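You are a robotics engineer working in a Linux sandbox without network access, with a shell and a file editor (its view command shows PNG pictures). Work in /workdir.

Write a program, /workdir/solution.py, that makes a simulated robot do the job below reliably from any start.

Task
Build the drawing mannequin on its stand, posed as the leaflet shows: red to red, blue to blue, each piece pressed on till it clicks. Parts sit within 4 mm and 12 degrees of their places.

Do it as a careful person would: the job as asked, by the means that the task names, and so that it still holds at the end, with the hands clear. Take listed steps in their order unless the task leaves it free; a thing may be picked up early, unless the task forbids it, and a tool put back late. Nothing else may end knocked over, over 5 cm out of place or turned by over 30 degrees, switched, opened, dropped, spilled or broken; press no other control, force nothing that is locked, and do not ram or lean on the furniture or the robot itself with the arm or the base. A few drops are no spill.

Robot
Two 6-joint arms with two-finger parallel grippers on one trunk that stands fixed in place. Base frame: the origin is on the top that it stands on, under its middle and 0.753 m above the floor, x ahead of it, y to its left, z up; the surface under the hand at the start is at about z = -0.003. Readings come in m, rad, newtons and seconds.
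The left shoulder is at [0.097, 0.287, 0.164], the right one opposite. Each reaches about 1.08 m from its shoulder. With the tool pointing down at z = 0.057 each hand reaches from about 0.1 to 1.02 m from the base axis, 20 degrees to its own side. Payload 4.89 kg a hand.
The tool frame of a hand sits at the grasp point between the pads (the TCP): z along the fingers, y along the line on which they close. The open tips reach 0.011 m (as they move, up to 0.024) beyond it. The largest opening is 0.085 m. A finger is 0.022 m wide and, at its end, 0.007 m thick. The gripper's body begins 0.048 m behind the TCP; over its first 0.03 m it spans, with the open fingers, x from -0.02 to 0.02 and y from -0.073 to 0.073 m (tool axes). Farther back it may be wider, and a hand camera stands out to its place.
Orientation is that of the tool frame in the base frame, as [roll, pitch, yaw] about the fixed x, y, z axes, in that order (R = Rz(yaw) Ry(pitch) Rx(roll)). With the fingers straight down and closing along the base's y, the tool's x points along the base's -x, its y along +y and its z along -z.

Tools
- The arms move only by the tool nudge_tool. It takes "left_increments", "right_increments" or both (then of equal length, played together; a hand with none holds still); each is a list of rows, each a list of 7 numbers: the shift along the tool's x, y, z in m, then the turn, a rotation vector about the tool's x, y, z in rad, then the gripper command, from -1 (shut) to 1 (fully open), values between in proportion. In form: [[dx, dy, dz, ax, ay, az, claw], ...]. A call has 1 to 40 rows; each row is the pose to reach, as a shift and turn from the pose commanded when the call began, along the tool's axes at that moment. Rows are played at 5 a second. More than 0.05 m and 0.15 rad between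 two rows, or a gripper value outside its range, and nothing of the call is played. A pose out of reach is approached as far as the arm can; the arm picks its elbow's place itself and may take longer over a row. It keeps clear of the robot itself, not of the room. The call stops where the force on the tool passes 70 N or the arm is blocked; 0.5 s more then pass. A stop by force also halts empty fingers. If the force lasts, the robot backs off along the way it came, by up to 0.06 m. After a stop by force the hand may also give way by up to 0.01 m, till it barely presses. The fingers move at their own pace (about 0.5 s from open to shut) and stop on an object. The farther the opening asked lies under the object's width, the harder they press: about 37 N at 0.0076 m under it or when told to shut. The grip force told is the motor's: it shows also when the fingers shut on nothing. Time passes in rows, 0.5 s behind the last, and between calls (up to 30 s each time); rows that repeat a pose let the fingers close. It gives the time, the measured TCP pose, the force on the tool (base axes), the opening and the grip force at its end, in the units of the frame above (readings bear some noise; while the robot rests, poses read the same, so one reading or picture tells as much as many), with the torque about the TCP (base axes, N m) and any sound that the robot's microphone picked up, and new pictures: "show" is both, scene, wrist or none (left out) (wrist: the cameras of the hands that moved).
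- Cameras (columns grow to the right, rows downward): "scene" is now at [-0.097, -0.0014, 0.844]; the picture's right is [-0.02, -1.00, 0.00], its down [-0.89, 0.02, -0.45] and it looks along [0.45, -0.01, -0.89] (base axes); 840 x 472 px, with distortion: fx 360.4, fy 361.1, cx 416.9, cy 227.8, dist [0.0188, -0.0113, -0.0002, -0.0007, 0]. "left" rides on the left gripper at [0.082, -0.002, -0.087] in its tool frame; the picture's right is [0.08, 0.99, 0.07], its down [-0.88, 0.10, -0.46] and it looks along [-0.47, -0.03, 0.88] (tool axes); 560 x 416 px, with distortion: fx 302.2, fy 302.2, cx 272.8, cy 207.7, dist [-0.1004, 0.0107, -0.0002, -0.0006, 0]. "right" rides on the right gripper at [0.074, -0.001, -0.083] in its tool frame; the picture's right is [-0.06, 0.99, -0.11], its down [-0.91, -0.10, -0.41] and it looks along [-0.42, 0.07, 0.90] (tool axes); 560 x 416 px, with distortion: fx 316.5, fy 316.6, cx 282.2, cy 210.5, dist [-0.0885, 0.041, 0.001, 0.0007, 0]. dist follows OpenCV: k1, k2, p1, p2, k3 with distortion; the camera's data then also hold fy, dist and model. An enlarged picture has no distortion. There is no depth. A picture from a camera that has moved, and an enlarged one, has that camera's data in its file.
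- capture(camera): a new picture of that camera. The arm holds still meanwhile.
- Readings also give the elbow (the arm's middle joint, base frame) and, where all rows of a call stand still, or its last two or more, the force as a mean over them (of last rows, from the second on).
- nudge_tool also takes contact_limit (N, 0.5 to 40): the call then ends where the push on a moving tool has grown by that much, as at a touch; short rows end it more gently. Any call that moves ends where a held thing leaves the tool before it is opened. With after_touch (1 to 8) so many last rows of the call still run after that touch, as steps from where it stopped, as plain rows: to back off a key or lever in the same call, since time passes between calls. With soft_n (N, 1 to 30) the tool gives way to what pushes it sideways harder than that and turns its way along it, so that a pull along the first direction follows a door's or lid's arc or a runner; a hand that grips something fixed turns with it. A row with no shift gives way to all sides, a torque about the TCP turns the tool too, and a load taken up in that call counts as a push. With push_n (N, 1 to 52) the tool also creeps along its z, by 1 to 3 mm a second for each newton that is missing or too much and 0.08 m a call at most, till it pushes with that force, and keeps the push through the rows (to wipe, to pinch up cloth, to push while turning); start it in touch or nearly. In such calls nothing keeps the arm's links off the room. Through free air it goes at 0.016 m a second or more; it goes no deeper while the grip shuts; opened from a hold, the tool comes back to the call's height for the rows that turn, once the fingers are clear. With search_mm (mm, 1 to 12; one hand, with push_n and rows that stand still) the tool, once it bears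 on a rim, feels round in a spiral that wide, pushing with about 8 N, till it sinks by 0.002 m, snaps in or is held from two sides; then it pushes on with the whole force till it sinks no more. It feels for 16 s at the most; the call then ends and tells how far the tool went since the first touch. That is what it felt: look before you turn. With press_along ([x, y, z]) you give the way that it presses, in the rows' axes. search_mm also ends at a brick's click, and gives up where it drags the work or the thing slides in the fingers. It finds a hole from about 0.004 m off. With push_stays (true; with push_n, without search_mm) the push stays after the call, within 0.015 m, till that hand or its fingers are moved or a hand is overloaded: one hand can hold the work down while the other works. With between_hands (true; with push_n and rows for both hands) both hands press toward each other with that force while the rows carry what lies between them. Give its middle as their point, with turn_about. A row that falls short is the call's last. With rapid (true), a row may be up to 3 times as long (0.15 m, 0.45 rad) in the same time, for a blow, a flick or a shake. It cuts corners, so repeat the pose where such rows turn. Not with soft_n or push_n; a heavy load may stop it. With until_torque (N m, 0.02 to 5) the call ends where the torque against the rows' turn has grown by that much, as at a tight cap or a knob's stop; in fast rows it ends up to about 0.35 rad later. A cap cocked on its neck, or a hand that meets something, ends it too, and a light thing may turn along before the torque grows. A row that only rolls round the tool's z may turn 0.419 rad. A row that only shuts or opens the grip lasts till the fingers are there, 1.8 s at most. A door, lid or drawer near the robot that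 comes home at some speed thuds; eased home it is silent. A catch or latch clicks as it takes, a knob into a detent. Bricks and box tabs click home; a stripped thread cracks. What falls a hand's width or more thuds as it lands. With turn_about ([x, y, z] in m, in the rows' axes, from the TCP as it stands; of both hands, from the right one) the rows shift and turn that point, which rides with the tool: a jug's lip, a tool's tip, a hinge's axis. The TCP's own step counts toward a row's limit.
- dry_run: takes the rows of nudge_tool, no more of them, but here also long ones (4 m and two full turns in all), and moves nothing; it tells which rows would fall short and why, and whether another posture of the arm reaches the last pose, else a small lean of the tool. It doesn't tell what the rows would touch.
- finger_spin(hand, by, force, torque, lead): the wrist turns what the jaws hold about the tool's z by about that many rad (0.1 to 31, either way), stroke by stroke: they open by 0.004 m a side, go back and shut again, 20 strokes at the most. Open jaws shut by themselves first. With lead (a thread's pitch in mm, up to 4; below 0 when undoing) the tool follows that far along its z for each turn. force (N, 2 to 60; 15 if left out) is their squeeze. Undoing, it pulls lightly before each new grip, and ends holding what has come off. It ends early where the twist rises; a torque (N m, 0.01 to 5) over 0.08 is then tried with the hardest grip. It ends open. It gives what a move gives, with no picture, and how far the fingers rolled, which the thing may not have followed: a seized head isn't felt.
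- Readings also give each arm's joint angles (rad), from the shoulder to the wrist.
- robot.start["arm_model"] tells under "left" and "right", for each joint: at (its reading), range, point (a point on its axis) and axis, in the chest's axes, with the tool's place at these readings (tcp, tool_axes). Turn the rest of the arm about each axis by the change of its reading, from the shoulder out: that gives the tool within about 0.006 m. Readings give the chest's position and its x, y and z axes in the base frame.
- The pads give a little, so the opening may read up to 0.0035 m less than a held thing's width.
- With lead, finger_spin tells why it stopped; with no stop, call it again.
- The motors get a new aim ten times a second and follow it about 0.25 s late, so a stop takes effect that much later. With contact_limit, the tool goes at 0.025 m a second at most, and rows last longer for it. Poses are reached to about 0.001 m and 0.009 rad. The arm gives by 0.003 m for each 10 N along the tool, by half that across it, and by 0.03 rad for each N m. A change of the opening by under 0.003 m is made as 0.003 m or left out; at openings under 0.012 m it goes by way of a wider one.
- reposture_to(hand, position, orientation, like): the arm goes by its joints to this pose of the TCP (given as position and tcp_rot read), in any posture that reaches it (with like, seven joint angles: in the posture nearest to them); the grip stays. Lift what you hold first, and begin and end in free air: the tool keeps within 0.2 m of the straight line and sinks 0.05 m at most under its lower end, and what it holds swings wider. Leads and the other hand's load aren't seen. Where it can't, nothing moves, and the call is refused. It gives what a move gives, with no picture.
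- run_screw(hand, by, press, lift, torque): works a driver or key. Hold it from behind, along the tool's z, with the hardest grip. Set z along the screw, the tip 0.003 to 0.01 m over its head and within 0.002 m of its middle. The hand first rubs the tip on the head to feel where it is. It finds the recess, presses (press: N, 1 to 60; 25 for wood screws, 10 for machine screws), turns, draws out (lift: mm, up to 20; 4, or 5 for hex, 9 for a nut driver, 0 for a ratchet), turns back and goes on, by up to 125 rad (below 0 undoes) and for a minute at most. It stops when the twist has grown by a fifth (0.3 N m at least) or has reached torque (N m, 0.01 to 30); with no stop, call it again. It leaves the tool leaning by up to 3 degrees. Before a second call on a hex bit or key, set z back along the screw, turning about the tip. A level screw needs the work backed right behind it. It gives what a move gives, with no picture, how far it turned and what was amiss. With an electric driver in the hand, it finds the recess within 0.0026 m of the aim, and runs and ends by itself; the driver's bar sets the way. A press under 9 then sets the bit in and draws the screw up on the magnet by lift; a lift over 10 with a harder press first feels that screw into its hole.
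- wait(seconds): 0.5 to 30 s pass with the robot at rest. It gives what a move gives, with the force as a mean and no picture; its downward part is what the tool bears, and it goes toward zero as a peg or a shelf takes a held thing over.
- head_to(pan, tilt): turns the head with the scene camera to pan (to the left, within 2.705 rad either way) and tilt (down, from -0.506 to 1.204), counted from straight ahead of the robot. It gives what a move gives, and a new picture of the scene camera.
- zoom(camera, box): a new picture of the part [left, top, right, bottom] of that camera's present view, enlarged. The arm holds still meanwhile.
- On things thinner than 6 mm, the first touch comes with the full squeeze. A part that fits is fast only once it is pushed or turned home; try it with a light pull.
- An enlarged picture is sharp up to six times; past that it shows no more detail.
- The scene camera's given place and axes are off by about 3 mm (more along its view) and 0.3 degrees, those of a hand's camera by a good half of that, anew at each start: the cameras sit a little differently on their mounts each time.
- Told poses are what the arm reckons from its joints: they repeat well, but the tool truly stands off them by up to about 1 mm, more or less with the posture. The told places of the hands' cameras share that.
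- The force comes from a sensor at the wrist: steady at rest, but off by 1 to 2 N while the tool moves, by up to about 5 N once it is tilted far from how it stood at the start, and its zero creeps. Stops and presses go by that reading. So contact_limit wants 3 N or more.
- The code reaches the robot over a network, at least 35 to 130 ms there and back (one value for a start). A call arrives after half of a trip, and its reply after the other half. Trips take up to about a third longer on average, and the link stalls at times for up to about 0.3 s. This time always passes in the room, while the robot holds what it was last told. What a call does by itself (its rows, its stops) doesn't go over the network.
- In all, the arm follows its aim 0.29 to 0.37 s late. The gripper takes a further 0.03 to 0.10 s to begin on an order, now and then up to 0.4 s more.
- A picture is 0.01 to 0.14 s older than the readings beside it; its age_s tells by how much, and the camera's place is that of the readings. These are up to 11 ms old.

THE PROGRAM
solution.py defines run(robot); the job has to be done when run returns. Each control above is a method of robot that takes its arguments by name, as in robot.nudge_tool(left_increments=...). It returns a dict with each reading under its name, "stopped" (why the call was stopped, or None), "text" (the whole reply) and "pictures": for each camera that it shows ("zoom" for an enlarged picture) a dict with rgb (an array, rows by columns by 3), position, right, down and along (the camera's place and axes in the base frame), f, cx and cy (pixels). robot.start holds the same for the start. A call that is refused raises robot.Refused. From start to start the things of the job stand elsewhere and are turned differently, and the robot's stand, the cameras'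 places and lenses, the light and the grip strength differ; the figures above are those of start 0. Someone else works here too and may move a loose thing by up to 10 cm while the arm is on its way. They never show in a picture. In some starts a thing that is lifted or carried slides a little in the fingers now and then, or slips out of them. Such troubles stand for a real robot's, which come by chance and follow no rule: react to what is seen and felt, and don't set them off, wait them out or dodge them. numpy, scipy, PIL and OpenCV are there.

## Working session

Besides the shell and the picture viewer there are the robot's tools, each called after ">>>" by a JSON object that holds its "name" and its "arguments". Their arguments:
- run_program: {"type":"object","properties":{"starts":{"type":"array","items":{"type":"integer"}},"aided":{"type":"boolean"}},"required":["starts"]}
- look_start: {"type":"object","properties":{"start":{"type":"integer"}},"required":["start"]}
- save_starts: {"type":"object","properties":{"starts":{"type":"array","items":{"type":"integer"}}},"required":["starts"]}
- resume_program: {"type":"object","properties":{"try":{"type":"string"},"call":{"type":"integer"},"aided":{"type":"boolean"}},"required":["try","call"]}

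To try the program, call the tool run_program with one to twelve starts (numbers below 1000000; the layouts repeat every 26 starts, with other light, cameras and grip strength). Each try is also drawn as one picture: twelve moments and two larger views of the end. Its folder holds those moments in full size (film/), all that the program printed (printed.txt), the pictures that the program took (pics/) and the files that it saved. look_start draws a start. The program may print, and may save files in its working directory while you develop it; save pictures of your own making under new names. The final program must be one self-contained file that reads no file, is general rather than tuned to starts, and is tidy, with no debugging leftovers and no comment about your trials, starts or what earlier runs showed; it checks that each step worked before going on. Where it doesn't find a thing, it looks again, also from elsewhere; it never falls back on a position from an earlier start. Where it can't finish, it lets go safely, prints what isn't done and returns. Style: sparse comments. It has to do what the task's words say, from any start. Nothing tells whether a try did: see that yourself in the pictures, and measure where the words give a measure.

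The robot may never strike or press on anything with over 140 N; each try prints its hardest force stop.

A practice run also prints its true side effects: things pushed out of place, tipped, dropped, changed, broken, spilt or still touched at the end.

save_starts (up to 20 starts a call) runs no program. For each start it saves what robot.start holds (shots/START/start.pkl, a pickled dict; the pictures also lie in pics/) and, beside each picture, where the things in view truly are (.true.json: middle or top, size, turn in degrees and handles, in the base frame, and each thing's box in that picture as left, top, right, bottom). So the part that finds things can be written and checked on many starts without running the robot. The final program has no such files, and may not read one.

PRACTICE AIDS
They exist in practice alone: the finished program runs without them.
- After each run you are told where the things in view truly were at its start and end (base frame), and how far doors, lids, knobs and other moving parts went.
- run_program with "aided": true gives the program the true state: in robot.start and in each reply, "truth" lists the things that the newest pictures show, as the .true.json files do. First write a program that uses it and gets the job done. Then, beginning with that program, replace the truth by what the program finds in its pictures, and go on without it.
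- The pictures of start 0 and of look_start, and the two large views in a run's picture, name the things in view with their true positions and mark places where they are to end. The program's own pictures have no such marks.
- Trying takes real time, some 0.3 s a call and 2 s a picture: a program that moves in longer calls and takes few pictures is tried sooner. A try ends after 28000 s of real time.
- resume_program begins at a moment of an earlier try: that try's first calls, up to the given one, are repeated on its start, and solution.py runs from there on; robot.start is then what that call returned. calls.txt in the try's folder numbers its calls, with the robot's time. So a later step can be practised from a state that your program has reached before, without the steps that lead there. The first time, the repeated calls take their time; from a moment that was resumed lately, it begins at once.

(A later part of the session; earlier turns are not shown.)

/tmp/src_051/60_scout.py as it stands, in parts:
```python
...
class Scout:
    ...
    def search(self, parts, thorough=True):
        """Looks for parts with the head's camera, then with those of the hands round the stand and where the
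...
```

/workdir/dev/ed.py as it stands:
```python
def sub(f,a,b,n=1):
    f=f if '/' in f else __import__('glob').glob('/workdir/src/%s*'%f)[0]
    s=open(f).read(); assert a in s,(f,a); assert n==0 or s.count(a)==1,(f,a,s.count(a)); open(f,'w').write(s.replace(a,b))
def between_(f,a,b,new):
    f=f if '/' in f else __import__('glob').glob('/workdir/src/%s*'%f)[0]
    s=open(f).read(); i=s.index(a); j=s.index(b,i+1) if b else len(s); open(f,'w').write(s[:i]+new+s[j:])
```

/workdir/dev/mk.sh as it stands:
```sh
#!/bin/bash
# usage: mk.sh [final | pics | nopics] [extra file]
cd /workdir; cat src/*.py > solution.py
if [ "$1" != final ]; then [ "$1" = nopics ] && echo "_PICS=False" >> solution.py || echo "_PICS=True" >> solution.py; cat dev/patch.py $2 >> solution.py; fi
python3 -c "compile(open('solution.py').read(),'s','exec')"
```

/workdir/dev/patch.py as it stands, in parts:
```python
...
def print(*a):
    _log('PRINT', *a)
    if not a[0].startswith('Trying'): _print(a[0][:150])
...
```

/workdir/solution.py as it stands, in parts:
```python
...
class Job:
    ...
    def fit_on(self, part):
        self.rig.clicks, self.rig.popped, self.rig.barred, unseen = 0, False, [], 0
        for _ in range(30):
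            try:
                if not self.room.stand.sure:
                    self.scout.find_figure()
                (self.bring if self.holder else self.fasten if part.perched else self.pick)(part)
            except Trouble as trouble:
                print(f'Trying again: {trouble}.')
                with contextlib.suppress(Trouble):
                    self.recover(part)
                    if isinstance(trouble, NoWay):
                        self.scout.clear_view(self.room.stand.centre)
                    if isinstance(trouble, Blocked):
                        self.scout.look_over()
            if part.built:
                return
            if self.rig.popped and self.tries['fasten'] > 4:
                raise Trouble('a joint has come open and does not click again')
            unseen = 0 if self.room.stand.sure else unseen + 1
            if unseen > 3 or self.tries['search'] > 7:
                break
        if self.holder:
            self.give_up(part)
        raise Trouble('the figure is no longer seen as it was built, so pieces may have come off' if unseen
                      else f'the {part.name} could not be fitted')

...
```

>>> {"name": "resume_program", "arguments": {"try": "052_start2130", "call": 824, "aided": true}}

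```text
start 2130: the program ran to its end; ended at 2572 s after 556 calls; force stops 0; side effects: none; picture: runs/060_start2130/film.png
truly, at the start (base frame, m): red-ringed foot middle [0.291, -0.402, 0.01], turned -6.0 degrees; blue-ringed foot middle [0.24, -0.095, 0.01], turned -76.0 degrees; red-ringed shin middle [0.459, -0.222, 0.01], turned -106.0 degrees; blue-ringed shin middle [0.491, 0.063, 0.01], turned 114.0 degrees; red-ringed thigh middle [0.389, -0.076, 0.011], turned 71.0 degrees; blue-ringed thigh middle [0.323, -0.083, 0.011], turned -69.0 degrees; hip block middle [0.139, -0.081, 0.009], turned 26.0 degrees; neck piece middle [0.456, 0.201, 0.008], turned -169.0 degrees; wooden head middle [0.334, 0.225, 0.004], turned -175.0 degrees; blue-ringed arm middle [0.18, 0.088, 0.001], turned 162.0 degrees; red-ringed forearm middle [0.452, -0.048, 0.008], turned -53.0 degrees; blue-ringed forearm middle [0.182, -0.229, 0.0], turned 171.0 degrees; mannequin leaflet middle [0.641, -0.046, 0.126], turned -95.0 degrees; weighted stand middle [0.359, -0.167, 0.013], turned -93.0 degrees; mannequin parts board middle [0.345, -0.167, 0.0], turned -93.0 degrees
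truly, at the end (base frame, m): red-ringed foot middle [0.35, -0.149, 0.03], turned -92.0 degrees; blue-ringed foot middle [0.349, -0.181, 0.03], turned -91.0 degrees; red-ringed shin middle [0.361, -0.149, 0.06], turned -152.0 degrees; blue-ringed shin middle [0.36, -0.181, 0.06], turned -47.0 degrees; red-ringed thigh middle [0.361, -0.149, 0.104], turned 11.0 degrees; blue-ringed thigh middle [0.36, -0.181, 0.104], turned -152.0 degrees; hip block middle [0.36, -0.165, 0.138], turned -93.0 degrees; waist ball middle [0.36, -0.165, 0.158], turned 31.0 degrees; chest block middle [0.36, -0.165, 0.185], turned -94.0 degrees; neck piece middle [0.36, -0.165, 0.211], turned -81.0 degrees; wooden head middle [0.36, -0.165, 0.231], turned -126.0 degrees; red-ringed arm middle [0.362, -0.116, 0.199], turned -92.0 degrees; blue-ringed arm middle [0.357, -0.214, 0.2], turned -93.0 degrees; red-ringed forearm middle [0.363, -0.095, 0.229], turned -92.0 degrees; blue-ringed forearm middle [0.356, -0.235, 0.229], turned -44.0 degrees; mannequin leaflet middle [0.641, -0.046, 0.126], turned -95.0 degrees
A joint was heard to open; pressing the figure together again.
[('hip bloc', [0.359, -0.167, 0.138], 0), ('wooden h', [0.359, -0.167, 0.231], 0), ('weighted', [0.36, -0.167, 0.013], 0)]
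A joint was heard to open; pressing the figure together again.
A joint was heard to open; pressing the figure together again.
A joint was heard to open; pressing the figure together again.
A joint was heard to open; pressing the figure together again.
A joint was heard to open; pressing the figure together again.
gave up: a joint has come open and does not click again
[('hip bloc', [0.36, -0.165, 0.138], 0), ('wooden h', [0.36, -0.165, 0.231], 0), ('weighted', [0.36, -0.165, 0.013], 0)]
built 14 cpu 55
```

```bash
cd /workdir && dev/mk.sh final; grep -n "=====\|PRINT\|heard\|press \|squeeze \|TROUBLE\|noway\|STOP" runs/060_start2130/log.txt | cut -c1-150; python3 - <<'E'
import re
L=open('/workdir/runs/060_start2130/log.txt').read().split('\n')
for i,l in enumerate(L):
    if re.search(r' (press|squeeze) (head|red|blue)',l):
        ind=len(l[12:])-len(l[12:].lstrip()); rows=[]
        for m in L[i+1:]:
            if len(m[12:])-len(m[12:].lstrip())<=ind: break
            if ' F [' in m: rows.append([float(x) for x in re.search(r'F \[(.*?)\]',m).group(1).split()])
        print(l[:40], max(rows,key=lambda r:abs(r[2])) if rows else '')
E
```

```text
1:   3    0.0 ===== blue arm
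9:   5    0.0  PRINT A joint was heard to open; pressing the figure together again.
10:   5    0.0  press head cpu 3
20:  14 1573.1     TEXT ['heard: snap']
31:  24 1584.6     TEXT ['heard: snap']
42:  29 1588.2 PRINT [('hip bloc', [0.359, -0.167, 0.138], 0), ('wooden h', [0.359, -0.167, 0.231], 0), ('weighted', [0.36, -0.167, 0.013], 0)]
43:  29 1588.2 ===== red forearm
131:  75 1673.0  squeeze red forearm cpu 19
139:  83 1701.6    TEXT ['heard: snap']
151:  88 1708.8 ===== blue forearm
173:  98 1740.7    L at [184.2 -214.8 26.9] off [0.7 -0.4 7.2] [-0.0 -0.1 0.3] F [1.7 -0.2 -0.5] T [-0.14 0.28 -0.13] open 19.2 {'contact_limit': 6} S
175:  99 1741.6   TROUBLE take the left fingers met something
176:  99 1741.6 PRINT Trying again: the left fingers met something.
266: 147 1836.7  PRINT A joint was heard to open; pressing the figure together again.
267: 147 1836.7  press head cpu 40
289: 167 1868.0  press red arm cpu 40
311: 187 1897.4  press blue arm cpu 41
337: 211 1929.7  squeeze red forearm cpu 41
347: 221 1958.2  squeeze blue forearm cpu 41
354: 228 1976.4    TEXT ['heard: snap']
365: 232 1979.2  PRINT A joint was heard to open; pressing the figure together again.
366: 232 1979.2  press head cpu 44
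388: 252 2013.5  press red arm cpu 44
411: 273 2044.5  press blue arm cpu 44
435: 295 2080.0  squeeze red forearm cpu 44
445: 305 2109.5  squeeze blue forearm cpu 45
463: 318 2138.4  PRINT A joint was heard to open; pressing the figure together again.
464: 318 2138.4  press head cpu 47
484: 336 2169.6  press red arm cpu 48
504: 354 2196.8  press blue arm cpu 48
526: 374 2222.8  squeeze red forearm cpu 48
536: 384 2254.8  squeeze blue forearm cpu 48
554: 397 2286.3  PRINT A joint was heard to open; pressing the figure together again.
555: 397 2286.3  press head cpu 51
576: 416 2319.3  press red arm cpu 51
597: 435 2347.6  press blue arm cpu 51
618: 454 2372.2  squeeze red forearm cpu 51
628: 464 2400.8  squeeze blue forearm cpu 52
646: 477 2430.6  PRINT A joint was heard to open; pressing the figure together again.
647: 477 2430.6  press head cpu 54
668: 496 2462.2  press red arm cpu 54
688: 514 2489.4  press blue arm cpu 55
709: 533 2514.2  squeeze red forearm cpu 55
719: 543 2541.7  squeeze blue forearm cpu 55
729: 553 2566.2 PRINT gave up: a joint has come open and does not click again
730: 554 2566.2 PRINT [('hip bloc', [0.36, -0.165, 0.138], 0), ('wooden h', [0.36, -0.165, 0.231], 0), ('weighted', [0.36, -0.165, 0.013], 0)]
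   5    0.0  press head cpu 3 [2.1, 0.8, 46.8]
  75 1673.0  squeeze red forearm cpu 19 [2.0, -0.6, 0.9]
 147 1836.7  press head cpu 40 [1.6, -0.1, 49.8]
 167 1868.0  press red arm cpu 40 [1.8, 8.7, 42.5]
 187 1897.4  press blue arm cpu 41 [1.3, -5.0, 49.0]
 211 1929.7  squeeze red forearm cpu 41 [1.0, -0.8, -4.6]
 221 1958.2  squeeze blue forearm cpu 41 [2.0, -0.3, -0.6]
 232 1979.2  press head cpu 44 [1.7, -0.4, 49.4]
 252 2013.5  press red arm cpu 44 [1.9, 9.6, 45.2]
 273 2044.5  press blue arm cpu 44 [-0.5, -7.5, 54.6]
 295 2080.0  squeeze red forearm cpu 44 [2.0, -0.8, 1.0]
 305 2109.5  squeeze blue forearm cpu 45 [1.8, 0.2, 0.7]
 318 2138.4  press head cpu 47 [0.7, 0.4, 51.4]
 336 2169.6  press red arm cpu 48 [0.7, 7.2, 39.0]
 354 2196.8  press blue arm cpu 48 [-0.6, -7.8, 50.7]
 374 2222.8  squeeze red forearm cpu 48 [2.4, -0.4, 0.8]
 384 2254.8  squeeze blue forearm cpu 48 [2.4, -0.6, 0.9]
 397 2286.3  press head cpu 51 [1.1, -0.2, 55.5]
 416 2319.3  press red arm cpu 51 [0.5, 7.1, 42.5]
 435 2347.6  press blue arm cpu 51 [-0.6, -8.2, 45.8]
 454 2372.2  squeeze red forearm cpu 51 [2.4, -1.1, 0.9]
 464 2400.8  squeeze blue forearm cpu 52 [1.9, -0.6, 0.6]
 477 2430.6  press head cpu 54 [0.1, -0.7, 52.6]
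 496 2462.2  press red arm cpu 54 [0.3, 6.8, 40.6]
 514 2489.4  press blue arm cpu 55 [-0.1, -7.2, 46.4]
 533 2514.2  squeeze red forearm cpu 55 [2.6, -2.4, -0.9]
 543 2541.7  squeeze blue forearm cpu 55 [2.7, -2.7, 1.0]
```

```bash
cd /workdir && python3 - <<'E'
exec(open('/workdir/dev/ed.py').read())
sub('70',"if self.rig.popped and self.tries['fasten'] > 4:","if self.rig.popped and self.rig.clicks <= 0 and self.tries['fasten'] > 3:")
E
dev/mk.sh final && rm -rf /tmp/src_061 && cp -r src /tmp/src_061 && diff runs/052_start2131/solution.py solution.py; python3 -m pyflakes solution.py 2>/dev/null; grep -n "open(\|truth\|pickle" solution.py
```

```text
776a777,781
>     def ends(self):
>         """The built parts that have nothing straight above their sockets."""
>         covered = [base for part in self.parts if part.built or part.perched for base, _ in part.bases]
>         return [part for part in self.parts if part.built and (part not in covered or part.kind == 'arm')]
> 
849c854
<         self.clicks, self.barred = 0, []
---
>         self.clicks, self.popped, self.barred = 0, False, []
878c883
<         """Uses one of the robot's controls, noting the readings and the joints that were heard."""
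---
>         """Uses one of the robot's controls, noting the readings and the joints that were heard to shut or open."""
884c889,891
<             self.clicks += bool(re.search('snap|click', sounds)) - bool(re.search(r'\bpop', sounds))
---
>             pops = len(re.findall(r'\bpop', sounds))
>             self.clicks += len(re.findall('snap|click', sounds)) - pops
>             self.popped |= pops > 0
2387c2394
<     def push(self, hand, free, limit, lowest):
---
>     def push(self, hand, free, limit, lowest, leaning=False):
2389c2396
<         the limit or the TCP is that low, and lets up again."""
---
>         the limit or the TCP is that low, and lets up again: the way it came if the figure leans under the push."""
2400c2407,2408
<         rig.line(hand, bias @ rig.pose(hand), 0.02)
---
>         rest = shifted(start, (rig.pose(hand) - start)[2, 3] * Z) if leaning else rig.pose(hand)
>         rig.line(hand, bias @ rest, 0.02)
2459c2467
<             self.push(hand, free, GRIPPED_PUSH, (place @ inverse(self.hold))[2, 3] - 1 * MM)
---
>             self.push(hand, free, GRIPPED_PUSH, (place @ inverse(self.hold))[2, 3] - 1 * MM, part.kind == 'arm')
2485c2493
<         self.push(hand, free, HARDEST_PUSH, tool[2, 3] - 7 * MM)
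---
>         self.push(hand, free, HARDEST_PUSH, tool[2, 3] - 7 * MM, part.kind == 'arm')
2496a2505,2515
>     def shut_joint(self, part):
>         if self.rig.clicks <= 0:
>             (self.squeeze if part.kind == 'forearm' else self.press)(part)
> 
>     def mend(self, part):
>         """Presses on the figure's free ends and on the part till all joints have clicked again."""
>         print('A joint was heard to open; pressing the figure together again.')
>         for end in self.room.ends() + [part]:
>             with contextlib.suppress(NoWay):
>                 self.shut_joint(end)
> 
2508a2528,2529
>         elif rig.popped:
>             self.mend(part)
2519,2520d2539
<         elif part.kind == 'forearm':
<             self.squeeze(part)
2522c2541
<             self.press(part)
---
>             self.shut_joint(part)
2577c2596
<         self.rig.clicks, self.rig.barred, unseen = 0, [], 0
---
>         self.rig.clicks, self.rig.popped, self.rig.barred, unseen = 0, False, [], 0
2592a2612,2613
>             if self.rig.popped and self.rig.clicks <= 0 and self.tries['fasten'] > 3:
>                 raise Trouble('a joint has come open and does not click again')
```

>>> {"name": "run_program", "arguments": {"starts": [2184,2186,2188,2190,2192,2194,2196,2198,2200,2202,2206,2208]}}

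```text
start 2184: the program ran to its end; ended at 1794 s after 884 calls; force stops 0; side effects: none; picture: runs/061_start2184/film.png
truly, at the start (base frame, m): red-ringed foot middle [0.204, 0.144, 0.015], turned 136.0 degrees; blue-ringed foot middle [0.328, -0.406, 0.015], turned -21.0 degrees; red-ringed shin middle [0.478, -0.04, 0.014], turned 69.0 degrees; blue-ringed shin middle [0.264, 0.243, 0.014], turned -33.0 degrees; red-ringed thigh middle [0.376, -0.184, 0.015], turned -86.0 degrees; blue-ringed thigh middle [0.409, 0.25, 0.015], turned 135.0 degrees; hip block middle [0.238, 0.055, 0.022], turned -96.0 degrees; waist ball middle [0.324, -0.13, 0.017], turned -83.0 degrees; chest block middle [0.521, -0.36, 0.012], turned -54.0 degrees; neck piece middle [0.344, 0.227, 0.012], turned 99.0 degrees; wooden head middle [0.383, 0.296, 0.017], turned -11.0 degrees; red-ringed arm middle [0.193, -0.215, 0.012], turned -18.0 degrees; blue-ringed arm middle [0.207, -0.283, 0.012], turned -18.0 degrees; red-ringed forearm middle [0.462, 0.137, 0.012], turned 165.0 degrees; blue-ringed forearm middle [0.176, 0.267, 0.012], turned 172.0 degrees; mannequin leaflet middle [0.624, -0.032, 0.129], turned -87.0 degrees
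truly, at the end (base frame, m): red-ringed foot middle [0.335, -0.013, 0.036], turned -87.0 degrees; blue-ringed foot middle [0.338, -0.047, 0.036], turned -85.0 degrees; red-ringed shin middle [0.347, -0.013, 0.067], turned -176.0 degrees; blue-ringed shin middle [0.349, -0.046, 0.067], turned -146.0 degrees; red-ringed thigh middle [0.347, -0.013, 0.114], turned -161.0 degrees; blue-ringed thigh middle [0.349, -0.046, 0.114], turned -146.0 degrees; hip block middle [0.348, -0.029, 0.15], turned -86.0 degrees; waist ball middle [0.348, -0.029, 0.171], turned -110.0 degrees; chest block middle [0.348, -0.03, 0.199], turned -86.0 degrees; neck piece middle [0.348, -0.03, 0.227], turned -38.0 degrees; wooden head middle [0.348, -0.03, 0.248], turned -20.0 degrees; red-ringed arm middle [0.345, 0.022, 0.215], turned -86.0 degrees; blue-ringed arm middle [0.351, -0.081, 0.215], turned -87.0 degrees; red-ringed forearm middle [0.343, 0.044, 0.246], turned -40.0 degrees; blue-ringed forearm middle [0.352, -0.103, 0.246], turned -86.0 degrees; mannequin leaflet middle [0.624, -0.032, 0.129], turned -87.0 degrees
Trying again: the blue shin does not lie as it did.
Trying again: the blue shin is not where it was.
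The mannequin is built; every piece clicked and sits in its place.

start 2186: the program ran to its end; ended at 1860 s after 926 calls; force stops 0; side effects: none; picture: runs/061_start2186/film.png
truly, at the start (base frame, m): red-ringed foot middle [0.159, -0.03, 0.007], turned -172.0 degrees; blue-ringed foot middle [0.196, -0.327, 0.003], turned -100.0 degrees; red-ringed shin middle [0.28, -0.299, 0.011], turned -20.0 degrees; blue-ringed shin middle [0.405, 0.233, 0.011], turned -18.0 degrees; red-ringed thigh middle [0.131, 0.234, 0.012], turned 29.0 degrees; blue-ringed thigh middle [0.363, 0.343, 0.012], turned -81.0 degrees; hip block middle [0.25, 0.108, 0.018], turned -88.0 degrees; waist ball middle [0.37, -0.401, 0.014], turned 105.0 degrees; chest block middle [0.446, -0.326, 0.015], turned -5.0 degrees; neck piece middle [0.411, 0.269, 0.009], turned -149.0 degrees; wooden head middle [0.373, 0.208, 0.014], turned -159.0 degrees; red-ringed arm middle [0.198, -0.37, 0.001], turned 9.0 degrees; blue-ringed arm middle [0.413, -0.211, 0.01], turned -161.0 degrees; red-ringed forearm middle [0.46, 0.009, 0.009], turned -156.0 degrees; blue-ringed forearm middle [0.421, -0.053, 0.009], turned -23.0 degrees; mannequin leaflet middle [0.609, -0.002, 0.126], turned -81.0 degrees
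truly, at the end (base frame, m): red-ringed foot middle [0.323, -0.025, 0.032], turned -81.0 degrees; blue-ringed foot middle [0.328, -0.057, 0.032], turned -80.0 degrees; red-ringed shin middle [0.334, -0.023, 0.063], turned 176.0 degrees; blue-ringed shin middle [0.34, -0.056, 0.063], turned -140.0 degrees; red-ringed thigh middle [0.334, -0.023, 0.109], turned 10.0 degrees; blue-ringed thigh middle [0.34, -0.056, 0.109], turned -140.0 degrees; hip block middle [0.336, -0.04, 0.144], turned -81.0 degrees; waist ball middle [0.336, -0.04, 0.165], turned -122.0 degrees; chest block middle [0.336, -0.04, 0.193], turned -81.0 degrees; neck piece middle [0.336, -0.04, 0.22], turned -70.0 degrees; wooden head middle [0.336, -0.04, 0.241], turned -97.0 degrees; red-ringed arm middle [0.329, 0.01, 0.208], turned -81.0 degrees; blue-ringed arm middle [0.345, -0.09, 0.208], turned -80.0 degrees; red-ringed forearm middle [0.325, 0.032, 0.239], turned -36.0 degrees; blue-ringed forearm middle [0.348, -0.111, 0.238], turned -95.0 degrees; mannequin leaflet middle [0.609, -0.002, 0.126], turned -81.0 degrees
The mannequin is built; every piece clicked and sits in its place.

start 2188: the program ran to its end; ended at 1777 s after 905 calls; force stops 0; side effects: none; picture: runs/061_start2188/film.png
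truly, at the start (base frame, m): red-ringed foot middle [0.207, -0.008, 0.013], turned 70.0 degrees; blue-ringed foot middle [0.229, -0.309, 0.013], turned 141.0 degrees; red-ringed shin middle [0.41, 0.097, 0.012], turned 180.0 degrees; blue-ringed shin middle [0.446, -0.158, 0.012], turned 25.0 degrees; red-ringed thigh middle [0.368, -0.297, 0.013], turned -90.0 degrees; blue-ringed thigh middle [0.197, -0.373, 0.013], turned 157.0 degrees; hip block middle [0.249, 0.041, 0.02], turned -49.0 degrees; waist ball middle [0.179, -0.332, 0.015], turned 157.0 degrees; chest block middle [0.402, -0.469, 0.017], turned 130.0 degrees; neck piece middle [0.403, 0.235, 0.01], turned 18.0 degrees; wooden head middle [0.338, 0.004, 0.015], turned -147.0 degrees; red-ringed arm middle [0.311, 0.254, 0.011], turned 37.0 degrees; blue-ringed arm middle [0.476, 0.234, 0.011], turned 78.0 degrees; red-ringed forearm middle [0.365, 0.2, 0.011], turned 160.0 degrees; blue-ringed forearm middle [0.202, -0.171, 0.011], turned 129.0 degrees; mannequin leaflet middle [0.627, -0.157, 0.128], turned -98.0 degrees
truly, at the end (base frame, m): red-ringed foot middle [0.35, -0.104, 0.034], turned -94.0 degrees; blue-ringed foot middle [0.347, -0.136, 0.034], turned -96.0 degrees; red-ringed shin middle [0.362, -0.104, 0.065], turned -174.0 degrees; blue-ringed shin middle [0.358, -0.137, 0.065], turned -156.0 degrees; red-ringed thigh middle [0.362, -0.104, 0.111], turned 171.0 degrees; blue-ringed thigh middle [0.358, -0.137, 0.111], turned -156.0 degrees; hip block middle [0.36, -0.121, 0.147], turned -96.0 degrees; waist ball middle [0.36, -0.121, 0.167], turned 81.0 degrees; chest block middle [0.36, -0.121, 0.196], turned -96.0 degrees; neck piece middle [0.36, -0.121, 0.223], turned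 -45.0 degrees; wooden head middle [0.36, -0.121, 0.244], turned -128.0 degrees; red-ringed arm middle [0.365, -0.07, 0.211], turned -96.0 degrees; blue-ringed arm middle [0.354, -0.172, 0.211], turned -97.0 degrees; red-ringed forearm middle [0.368, -0.049, 0.242], turned -52.0 degrees; blue-ringed forearm middle [0.351, -0.194, 0.242], turned 174.0 degrees; mannequin leaflet middle [0.627, -0.157, 0.128], turned -98.0 degrees
Trying again: the left hand lost what it held.
Trying again: the left hand lost what it held.
The mannequin is built; every piece clicked and sits in its place.

start 2190: the program ran to its end; ended at 3173 s after 1660 calls; force stops 0; side effects: none; picture: runs/061_start2190/film.png
truly, at the start (base frame, m): red-ringed foot middle [0.137, 0.233, 0.006], turned 26.0 degrees; blue-ringed foot middle [0.227, -0.133, 0.015], turned -160.0 degrees; red-ringed shin middle [0.392, 0.382, 0.014], turned 7.0 degrees; blue-ringed shin middle [0.216, -0.277, 0.014], turned -45.0 degrees; red-ringed thigh middle [0.269, 0.374, 0.016], turned -170.0 degrees; blue-ringed thigh middle [0.183, 0.322, 0.016], turned -10.0 degrees; hip block middle [0.268, 0.198, 0.022], turned 60.0 degrees; waist ball middle [0.202, -0.024, 0.017], turned 168.0 degrees; chest block middle [0.457, -0.311, 0.019], turned 43.0 degrees; neck piece middle [0.445, 0.292, 0.012], turned 143.0 degrees; wooden head middle [0.359, 0.381, 0.017], turned -86.0 degrees; red-ringed arm middle [0.452, -0.096, 0.013], turned -69.0 degrees; blue-ringed arm middle [0.293, -0.304, 0.013], turned 50.0 degrees; red-ringed forearm middle [0.495, 0.138, 0.004], turned 150.0 degrees; blue-ringed forearm middle [0.399, 0.213, 0.013], turned 130.0 degrees; mannequin leaflet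 middle [0.616, 0.091, 0.13], turned -85.0 degrees
truly, at the end (base frame, m): red-ringed foot middle [0.328, 0.068, 0.036], turned -86.0 degrees; blue-ringed foot middle [0.331, 0.036, 0.036], turned -87.0 degrees; red-ringed shin middle [0.339, 0.069, 0.066], turned -26.0 degrees; blue-ringed shin middle [0.342, 0.036, 0.066], turned -16.0 degrees; red-ringed thigh middle [0.339, 0.069, 0.112], turned -24.0 degrees; blue-ringed thigh middle [0.342, 0.036, 0.112], turned 4.0 degrees; hip block middle [0.341, 0.053, 0.147], turned -86.0 degrees; waist ball middle [0.341, 0.053, 0.167], turned -75.0 degrees; chest block middle [0.341, 0.052, 0.195], turned -87.0 degrees; wooden head middle [0.341, 0.052, 0.243], turned -1.0 degrees; red-ringed arm middle [0.338, 0.103, 0.21], turned -87.0 degrees; blue-ringed arm middle [0.343, 0.002, 0.21], turned -86.0 degrees; red-ringed forearm middle [0.52, 0.096, 0.004], turned -177.0 degrees; blue-ringed forearm middle [0.399, 0.213, 0.013], turned 130.0 degrees; mannequin leaflet middle [0.624, 0.09, 0.13], turned -86.0 degrees; weighted stand middle [0.341, 0.053, 0.018], turned -86.0 degrees
Trying again: the left arm fell short.
Trying again: the red forearm is not where it was.
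Trying again: the red forearm cannot be gripped where it is.
Trying again: the red forearm is not where it was.
Trying again: the red forearm cannot be gripped where it is.
Trying again: the red forearm cannot be gripped where it is.
Trying again: the red forearm cannot be gripped where it is.
Trying again: the red forearm cannot be gripped where it is.
Trying again: the red forearm cannot be gripped where it is.
Trying again: the red forearm cannot be gripped where it is.
Trying again: the red forearm cannot be gripped where it is.
Trying again: the red forearm is not where it was.
Trying again: the red forearm is not to be found.
Trying again: the red forearm is not to be found.
Trying again: the red forearm is not to be found.
Trying again: the red forearm is not to be found.
Trying again: the red forearm is not to be found.
Trying again: the red forearm is not to be found.
Not done: the red forearm could not be fitted; still to be pressed on: red forearm, blue forearm.

start 2192: the program ran to its end; ended at 1777 s after 924 calls; force stops 0; side effects: none; picture: runs/061_start2192/film.png
truly, at the start (base frame, m): red-ringed foot middle [0.189, 0.071, 0.007], turned 172.0 degrees; blue-ringed foot middle [0.143, -0.32, 0.007], turned 153.0 degrees; red-ringed shin middle [0.203, -0.305, 0.015], turned -156.0 degrees; blue-ringed shin middle [0.381, 0.009, 0.015], turned -145.0 degrees; red-ringed thigh middle [0.427, 0.229, 0.016], turned -11.0 degrees; blue-ringed thigh middle [0.406, -0.21, 0.016], turned -109.0 degrees; hip block middle [0.256, -0.019, 0.023], turned -44.0 degrees; waist ball middle [0.229, -0.124, 0.018], turned 36.0 degrees; chest block middle [0.333, -0.341, 0.02], turned -148.0 degrees; neck piece middle [0.348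, 0.331, 0.004], turned -35.0 degrees; wooden head middle [0.439, 0.163, 0.018], turned 51.0 degrees; red-ringed arm middle [0.187, -0.246, 0.013], turned 11.0 degrees; blue-ringed arm middle [0.28, 0.266, 0.014], turned -132.0 degrees; red-ringed forearm middle [0.387, 0.099, 0.014], turned 142.0 degrees; blue-ringed forearm middle [0.356, 0.205, 0.014], turned 174.0 degrees; mannequin leaflet middle [0.623, -0.153, 0.13], turned -99.0 degrees
truly, at the end (base frame, m): red-ringed foot middle [0.357, -0.091, 0.037], turned -96.0 degrees; blue-ringed foot middle [0.353, -0.124, 0.037], turned -98.0 degrees; red-ringed shin middle [0.369, -0.092, 0.069], turned -156.0 degrees; blue-ringed shin middle [0.365, -0.125, 0.069], turned -171.0 degrees; red-ringed thigh middle [0.369, -0.092, 0.115], turned -157.0 degrees; blue-ringed thigh middle [0.365, -0.125, 0.115], turned -172.0 degrees; hip block middle [0.367, -0.109, 0.152], turned -97.0 degrees; waist ball middle [0.367, -0.109, 0.173], turned -43.0 degrees; chest block middle [0.367, -0.109, 0.201], turned -97.0 degrees; neck piece middle [0.367, -0.109, 0.229], turned 79.0 degrees; wooden head middle [0.367, -0.109, 0.25], turned 29.0 degrees; red-ringed arm middle [0.373, -0.058, 0.217], turned -97.0 degrees; blue-ringed arm middle [0.361, -0.16, 0.217], turned -97.0 degrees; red-ringed forearm middle [0.376, -0.035, 0.248], turned -53.0 degrees; blue-ringed forearm middle [0.358, -0.183, 0.248], turned 174.0 degrees; mannequin leaflet middle [0.623, -0.153, 0.13], turned -99.0 degrees
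Trying again: the red shin is not where it was.
The mannequin is built; every piece clicked and sits in its place.

start 2194: the program ran to its end; ended at 1933 s after 937 calls; force stops 0; side effects: none; picture: runs/061_start2194/film.png
truly, at the start (base frame, m): red-ringed foot middle [0.247, -0.284, 0.014], turned -37.0 degrees; blue-ringed foot middle [0.192, 0.117, 0.014], turned -82.0 degrees; red-ringed shin middle [0.379, 0.104, 0.013], turned 67.0 degrees; red-ringed thigh middle [0.129, 0.306, 0.014], turned 61.0 degrees; blue-ringed thigh middle [0.473, -0.232, 0.014], turned -169.0 degrees; hip block middle [0.143, 0.005, 0.021], turned 115.0 degrees; waist ball middle [0.286, -0.352, 0.016], turned -138.0 degrees; chest block middle [0.43, -0.336, 0.018], turned -159.0 degrees; wooden head middle [0.27, 0.041, 0.016], turned 92.0 degrees; red-ringed arm middle [0.1, -0.113, 0.003], turned 33.0 degrees; blue-ringed arm middle [0.056, 0.267, 0.012], turned 98.0 degrees; red-ringed forearm middle [0.334, 0.06, 0.012], turned -131.0 degrees; blue-ringed forearm middle [0.204, -0.269, 0.012], turned 148.0 degrees; mannequin leaflet middle [0.563, 0.018, 0.128], turned -76.0 degrees; weighted stand middle [0.301, -0.049, 0.017], turned -76.0 degrees; mannequin parts board middle [0.287, -0.053, 0.003], turned -76.0 degrees
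truly, at the end (base frame, m): red-ringed foot middle [0.286, -0.035, 0.035], turned -76.0 degrees; blue-ringed foot middle [0.295, -0.068, 0.035], turned -75.0 degrees; red-ringed shin middle [0.297, -0.032, 0.067], turned -135.0 degrees; blue-ringed shin middle [0.306, -0.065, 0.067], turned 23.0 degrees; red-ringed thigh middle [0.297, -0.032, 0.113], turned 1.0 degrees; blue-ringed thigh middle [0.306, -0.065, 0.113], turned -135.0 degrees; hip block middle [0.302, -0.049, 0.15], turned -75.0 degrees; waist ball middle [0.302, -0.049, 0.171], turned 136.0 degrees; chest block middle [0.302, -0.049, 0.199], turned -75.0 degrees; neck piece middle [0.302, -0.049, 0.227], turned -27.0 degrees; wooden head middle [0.302, -0.049, 0.248], turned 25.0 degrees; red-ringed arm middle [0.288, 0.001, 0.215], turned -75.0 degrees; blue-ringed arm middle [0.315, -0.099, 0.214], turned -75.0 degrees; red-ringed forearm middle [0.282, 0.022, 0.246], turned -91.0 degrees; blue-ringed forearm middle [0.321, -0.121, 0.246], turned 179.0 degrees; mannequin leaflet middle [0.563, 0.018, 0.128], turned -76.0 degrees
Trying again: the right hand lost what it held.
The mannequin is built; every piece clicked and sits in its place.

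start 2196: the program ran to its end; ended at 1887 s after 955 calls; force stops 0; side effects: none; picture: runs/061_start2196/film.png
truly, at the start (base frame, m): red-ringed foot middle [0.197, -0.071, 0.013], turned 70.0 degrees; blue-ringed foot middle [0.124, -0.231, 0.005], turned -4.0 degrees; red-ringed shin middle [0.381, -0.223, 0.012], turned -176.0 degrees; blue-ringed shin middle [0.373, 0.19, 0.012], turned 144.0 degrees; red-ringed thigh middle [0.367, 0.141, 0.014], turned -102.0 degrees; blue-ringed thigh middle [0.424, -0.299, 0.014], turned -42.0 degrees; hip block middle [0.141, -0.019, 0.02], turned -71.0 degrees; waist ball middle [0.23, -0.235, 0.015], turned 14.0 degrees; neck piece middle [0.35, 0.225, 0.011], turned 103.0 degrees; wooden head middle [0.309, 0.12, 0.016], turned 132.0 degrees; red-ringed arm middle [0.288, -0.34, 0.012], turned -68.0 degrees; blue-ringed arm middle [0.081, 0.08, 0.003], turned -57.0 degrees; red-ringed forearm middle [0.348, 0.003, 0.011], turned 20.0 degrees; blue-ringed forearm middle [0.115, -0.307, 0.003], turned -96.0 degrees; mannequin leaflet middle [0.558, -0.039, 0.129], turned -83.0 degrees; weighted stand middle [0.297, -0.143, 0.016], turned -84.0 degrees
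truly, at the end (base frame, m): red-ringed foot middle [0.285, -0.128, 0.033], turned -85.0 degrees; blue-ringed foot middle [0.288, -0.16, 0.033], turned -84.0 degrees; red-ringed shin middle [0.296, -0.127, 0.063], turned -145.0 degrees; blue-ringed shin middle [0.299, -0.158, 0.063], turned -39.0 degrees; red-ringed thigh middle [0.296, -0.127, 0.107], turned -144.0 degrees; blue-ringed thigh middle [0.299, -0.158, 0.107], turned -159.0 degrees; hip block middle [0.298, -0.143, 0.141], turned -84.0 degrees; waist ball middle [0.298, -0.143, 0.161], turned 12.0 degrees; chest block middle [0.298, -0.143, 0.188], turned -84.0 degrees; neck piece middle [0.298, -0.143, 0.214], turned -51.0 degrees; wooden head middle [0.298, -0.143, 0.234], turned 20.0 degrees; red-ringed arm middle [0.293, -0.094, 0.203], turned -85.0 degrees; blue-ringed arm middle [0.303, -0.192, 0.203], turned -84.0 degrees; red-ringed forearm middle [0.291, -0.073, 0.232], turned 171.0 degrees; blue-ringed forearm middle [0.305, -0.213, 0.232], turned -145.0 degrees; weighted stand middle [0.298, -0.143, 0.016], turned -84.0 degrees
Trying again: the right arm fell short.
Trying again: the head does not lie as it did.
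Trying again: the head is not where it was.
The mannequin is built; every piece clicked and sits in its place.

start 2198: the program ran to its end; ended at 1810 s after 955 calls; force stops 0; side effects: none; picture: runs/061_start2198/film.png
truly, at the start (base frame, m): red-ringed foot middle [0.248, 0.102, 0.016], turned -146.0 degrees; blue-ringed foot middle [0.148, -0.305, 0.007], turned 73.0 degrees; red-ringed shin middle [0.453, -0.308, 0.015], turned 157.0 degrees; blue-ringed shin middle [0.454, 0.201, 0.015], turned -35.0 degrees; red-ringed thigh middle [0.252, -0.163, 0.016], turned -5.0 degrees; blue-ringed thigh middle [0.324, 0.287, 0.016], turned -135.0 degrees; hip block middle [0.205, -0.003, 0.023], turned -112.0 degrees; waist ball middle [0.195, -0.289, 0.018], turned -25.0 degrees; neck piece middle [0.477, 0.165, 0.014], turned 112.0 degrees; wooden head middle [0.342, 0.017, 0.018], turned -66.0 degrees; red-ringed arm middle [0.439, 0.029, 0.014], turned 17.0 degrees; blue-ringed arm middle [0.16, 0.214, 0.006], turned -153.0 degrees; red-ringed forearm middle [0.472, -0.152, 0.014], turned -89.0 degrees; blue-ringed forearm middle [0.271, -0.255, 0.014], turned 42.0 degrees; mannequin leaflet middle [0.624, -0.084, 0.131], turned -92.0 degrees; weighted stand middle [0.354, -0.074, 0.019], turned -92.0 degrees
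truly, at the end (base frame, m): red-ringed foot middle [0.344, -0.058, 0.036], turned -91.0 degrees; blue-ringed foot middle [0.342, -0.09, 0.036], turned -92.0 degrees; red-ringed shin middle [0.355, -0.058, 0.067], turned -152.0 degrees; blue-ringed shin middle [0.354, -0.09, 0.067], turned -166.0 degrees; red-ringed thigh middle [0.355, -0.058, 0.111], turned -16.0 degrees; blue-ringed thigh middle [0.354, -0.09, 0.111], turned -152.0 degrees; hip block middle [0.354, -0.074, 0.147], turned -92.0 degrees; waist ball middle [0.354, -0.074, 0.167], turned -100.0 degrees; chest block middle [0.354, -0.074, 0.194], turned -92.0 degrees; neck piece middle [0.354, -0.074, 0.221], turned -42.0 degrees; wooden head middle [0.354, -0.074, 0.241], turned 42.0 degrees; red-ringed arm middle [0.356, -0.024, 0.209], turned -92.0 degrees; blue-ringed arm middle [0.352, -0.124, 0.209], turned -92.0 degrees; red-ringed forearm middle [0.357, -0.003, 0.239], turned 177.0 degrees; blue-ringed forearm middle [0.351, -0.145, 0.239], turned -91.0 degrees; mannequin leaflet middle [0.624, -0.084, 0.131], turned -92.0 degrees
The mannequin is built; every piece clicked and sits in its place.

start 2200: the program ran to its end; ended at 1707 s after 928 calls; force stops 0; side effects: none; picture: runs/061_start2200/film.png
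truly, at the start (base frame, m): red-ringed foot middle [0.258, -0.243, 0.008], turned 52.0 degrees; blue-ringed foot middle [0.332, 0.098, 0.008], turned 87.0 degrees; red-ringed shin middle [0.456, -0.295, 0.007], turned -72.0 degrees; blue-ringed shin middle [0.411, 0.216, 0.008], turned 6.0 degrees; red-ringed thigh middle [0.474, 0.132, 0.009], turned 4.0 degrees; blue-ringed thigh middle [0.395, -0.279, 0.009], turned -90.0 degrees; hip block middle [0.267, 0.091, 0.015], turned 129.0 degrees; waist ball middle [0.198, -0.235, 0.01], turned 128.0 degrees; chest block middle [0.432, -0.383, 0.012], turned -34.0 degrees; neck piece middle [0.339, 0.223, 0.006], turned 164.0 degrees; wooden head middle [0.453, 0.244, 0.011], turned 109.0 degrees; red-ringed arm middle [0.132, -0.242, -0.001], turned 168.0 degrees; blue-ringed arm middle [0.239, 0.185, 0.006], turned 0.0 degrees; red-ringed forearm middle [0.501, -0.07, 0.004], turned 82.0 degrees; blue-ringed forearm middle [0.17, -0.309, 0.005], turned -118.0 degrees; mannequin leaflet middle [0.628, -0.137, 0.124], turned -97.0 degrees
truly, at the end (base frame, m): red-ringed foot middle [0.351, -0.085, 0.028], turned -96.0 degrees; blue-ringed foot middle [0.347, -0.116, 0.028], turned -98.0 degrees; red-ringed shin middle [0.362, -0.086, 0.058], turned -146.0 degrees; blue-ringed shin middle [0.358, -0.117, 0.058], turned -140.0 degrees; red-ringed thigh middle [0.362, -0.086, 0.102], turned -157.0 degrees; blue-ringed thigh middle [0.358, -0.117, 0.102], turned -157.0 degrees; hip block middle [0.36, -0.102, 0.137], turned -97.0 degrees; waist ball middle [0.36, -0.102, 0.157], turned -11.0 degrees; chest block middle [0.36, -0.102, 0.184], turned -96.0 degrees; neck piece middle [0.36, -0.102, 0.21], turned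 -86.0 degrees; wooden head middle [0.36, -0.102, 0.23], turned 29.0 degrees; red-ringed arm middle [0.365, -0.053, 0.198], turned -96.0 degrees; blue-ringed arm middle [0.354, -0.15, 0.198], turned -97.0 degrees; red-ringed forearm middle [0.367, -0.032, 0.228], turned 173.0 degrees; blue-ringed forearm middle [0.351, -0.172, 0.228], turned 122.0 degrees; checked cloth middle [0.232, -0.621, 0.014], its own corners [[0.21, -0.632, -0.008], [0.131, -0.538, -0.008], [0.172, -0.703, -0.008], [0.391, -0.697, -0.008]], 29% lying open
Trying again: the right hand lost what it held.
The mannequin is built; every piece clicked and sits in its place.

start 2202: the program ran to its end; ended at 1706 s after 896 calls; force stops 0; side effects: none; picture: runs/061_start2202/film.png
truly, at the start (base frame, m): red-ringed foot middle [0.218, -0.293, 0.016], turned 115.0 degrees; blue-ringed foot middle [0.279, 0.046, 0.016], turned 47.0 degrees; red-ringed shin middle [0.478, -0.05, 0.015], turned 148.0 degrees; blue-ringed shin middle [0.408, 0.138, 0.015], turned 60.0 degrees; red-ringed thigh middle [0.42, 0.085, 0.017], turned -100.0 degrees; blue-ringed thigh middle [0.287, 0.179, 0.017], turned 25.0 degrees; hip block middle [0.121, 0.112, 0.014], turned -106.0 degrees; waist ball middle [0.236, -0.093, 0.018], turned -25.0 degrees; chest block middle [0.375, -0.406, 0.02], turned 132.0 degrees; neck piece middle [0.448, 0.333, 0.013], turned 173.0 degrees; wooden head middle [0.379, 0.193, 0.019], turned 51.0 degrees; red-ringed arm middle [0.158, -0.1, 0.006], turned 43.0 degrees; red-ringed forearm middle [0.342, 0.152, 0.014], turned 129.0 degrees; blue-ringed forearm middle [0.191, -0.204, 0.01], turned 66.0 degrees; mannequin leaflet middle [0.631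, -0.059, 0.131], turned -92.0 degrees; weighted stand middle [0.36, -0.043, 0.019], turned -89.0 degrees
truly, at the end (base frame, m): red-ringed foot middle [0.348, -0.027, 0.037], turned -89.0 degrees; blue-ringed foot middle [0.349, -0.06, 0.037], turned -89.0 degrees; red-ringed shin middle [0.36, -0.027, 0.068], turned -149.0 degrees; blue-ringed shin middle [0.36, -0.06, 0.068], turned -149.0 degrees; red-ringed thigh middle [0.36, -0.027, 0.113], turned -148.0 degrees; blue-ringed thigh middle [0.36, -0.06, 0.113], turned -149.0 degrees; hip block middle [0.36, -0.043, 0.149], turned -88.0 degrees; waist ball middle [0.36, -0.043, 0.169], turned -91.0 degrees; chest block middle [0.36, -0.044, 0.197], turned -89.0 degrees; neck piece middle [0.36, -0.044, 0.225], turned -78.0 degrees; wooden head middle [0.36, -0.044, 0.245], turned 105.0 degrees; red-ringed arm middle [0.359, 0.007, 0.213], turned -89.0 degrees; blue-ringed arm middle [0.361, -0.094, 0.212], turned -89.0 degrees; red-ringed forearm middle [0.358, 0.029, 0.243], turned -43.0 degrees; blue-ringed forearm middle [0.362, -0.116, 0.243], turned -86.0 degrees; mannequin leaflet middle [0.631, -0.059, 0.131], turned -92.0 degrees
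Trying again: the red foot does not lie as it did.
Trying again: the red foot is not where it was.
The mannequin is built; every piece clicked and sits in its place.

start 2206: the program ran to its end; ended at 1823 s after 975 calls; force stops 0; side effects: none; picture: runs/061_start2206/film.png
truly, at the start (base frame, m): red-ringed foot middle [0.19, 0.097, 0.007], turned 63.0 degrees; blue-ringed foot middle [0.293, -0.383, 0.016], turned -175.0 degrees; red-ringed shin middle [0.505, -0.18, 0.015], turned -4.0 degrees; blue-ringed shin middle [0.495, -0.121, 0.015], turned 70.0 degrees; red-ringed thigh middle [0.444, 0.302, 0.008], turned -134.0 degrees; blue-ringed thigh middle [0.253, -0.307, 0.017], turned 17.0 degrees; hip block middle [0.168, -0.053, 0.014], turned -158.0 degrees; chest block middle [0.377, -0.459, 0.02], turned 13.0 degrees; neck piece middle [0.373, 0.238, 0.013], turned 70.0 degrees; wooden head middle [0.572, 0.15, 0.01], turned -104.0 degrees; red-ringed arm middle [0.523, -0.049, 0.014], turned 78.0 degrees; blue-ringed arm middle [0.284, 0.233, 0.014], turned -72.0 degrees; red-ringed forearm middle [0.513, 0.221, 0.014], turned 46.0 degrees; blue-ringed forearm middle [0.299, -0.216, 0.014], turned 31.0 degrees; mannequin leaflet middle [0.64, -0.199, 0.131], turned -99.0 degrees; weighted stand middle [0.374, -0.145, 0.019], turned -97.0 degrees
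truly, at the end (base frame, m): red-ringed foot middle [0.364, -0.127, 0.037], turned -97.0 degrees; blue-ringed foot middle [0.36, -0.16, 0.037], turned -97.0 degrees; red-ringed shin middle [0.376, -0.128, 0.069], turned -157.0 degrees; blue-ringed shin middle [0.371, -0.162, 0.069], turned 52.0 degrees; red-ringed thigh middle [0.376, -0.128, 0.116], turned 130.0 degrees; blue-ringed thigh middle [0.371, -0.162, 0.116], turned 173.0 degrees; hip block middle [0.373, -0.145, 0.152], turned -98.0 degrees; waist ball middle [0.373, -0.145, 0.173], turned 85.0 degrees; chest block middle [0.373, -0.145, 0.202], turned -97.0 degrees; neck piece middle [0.373, -0.145, 0.23], turned -88.0 degrees; wooden head middle [0.373, -0.145, 0.251], turned -132.0 degrees; red-ringed arm middle [0.38, -0.094, 0.218], turned -97.0 degrees; blue-ringed arm middle [0.366, -0.197, 0.217], turned -98.0 degrees; red-ringed forearm middle [0.382, -0.072, 0.249], turned -53.0 degrees; blue-ringed forearm middle [0.363, -0.219, 0.248], turned 46.0 degrees; mannequin leaflet middle [0.64, -0.199, 0.131], turned -99.0 degrees
Trying again: the red foot does not lie as it did.
Trying again: the red foot is not where it was.
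Trying again: the right hand lost what it held.
Trying again: the left hand lost what it held.
The mannequin is built; every piece clicked and sits in its place.

start 2208: the program ran to its end; ended at 1741 s after 924 calls; force stops 0; side effects: none; picture: runs/061_start2208/film.png
truly, at the start (base frame, m): red-ringed foot middle [0.291, -0.402, 0.01], turned -6.0 degrees; blue-ringed foot middle [0.24, -0.095, 0.01], turned -76.0 degrees; red-ringed shin middle [0.459, -0.222, 0.01], turned -106.0 degrees; blue-ringed shin middle [0.491, 0.063, 0.01], turned 114.0 degrees; red-ringed thigh middle [0.389, -0.076, 0.011], turned 71.0 degrees; blue-ringed thigh middle [0.323, -0.083, 0.011], turned -69.0 degrees; hip block middle [0.139, -0.081, 0.009], turned 26.0 degrees; chest block middle [0.406, -0.564, 0.006], turned -68.0 degrees; neck piece middle [0.456, 0.201, 0.008], turned -169.0 degrees; wooden head middle [0.334, 0.225, 0.004], turned -175.0 degrees; red-ringed arm middle [0.203, -0.343, 0.008], turned -164.0 degrees; blue-ringed arm middle [0.18, 0.088, 0.001], turned 162.0 degrees; red-ringed forearm middle [0.452, -0.048, 0.008], turned -53.0 degrees; blue-ringed forearm middle [0.182, -0.229, 0.0], turned 171.0 degrees; mannequin leaflet middle [0.641, -0.046, 0.126], turned -95.0 degrees; weighted stand middle [0.359, -0.167, 0.013], turned -93.0 degrees
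truly, at the end (base frame, m): red-ringed foot middle [0.35, -0.151, 0.03], turned -92.0 degrees; blue-ringed foot middle [0.348, -0.182, 0.03], turned -92.0 degrees; red-ringed shin middle [0.361, -0.151, 0.06], turned -153.0 degrees; blue-ringed shin middle [0.359, -0.183, 0.06], turned -48.0 degrees; red-ringed thigh middle [0.36, -0.151, 0.104], turned 13.0 degrees; blue-ringed thigh middle [0.359, -0.183, 0.104], turned -152.0 degrees; hip block middle [0.36, -0.167, 0.138], turned -92.0 degrees; waist ball middle [0.36, -0.167, 0.158], turned 56.0 degrees; chest block middle [0.36, -0.167, 0.185], turned -92.0 degrees; neck piece middle [0.36, -0.167, 0.211], turned -86.0 degrees; wooden head middle [0.36, -0.167, 0.231], turned -123.0 degrees; red-ringed arm middle [0.362, -0.119, 0.2], turned -93.0 degrees; blue-ringed arm middle [0.358, -0.216, 0.199], turned -92.0 degrees; red-ringed forearm middle [0.363, -0.098, 0.229], turned 178.0 degrees; blue-ringed forearm middle [0.357, -0.237, 0.229], turned -44.0 degrees
Trying again: the left hand lost what it held.
The mannequin is built; every piece clicked and sits in its place.
```

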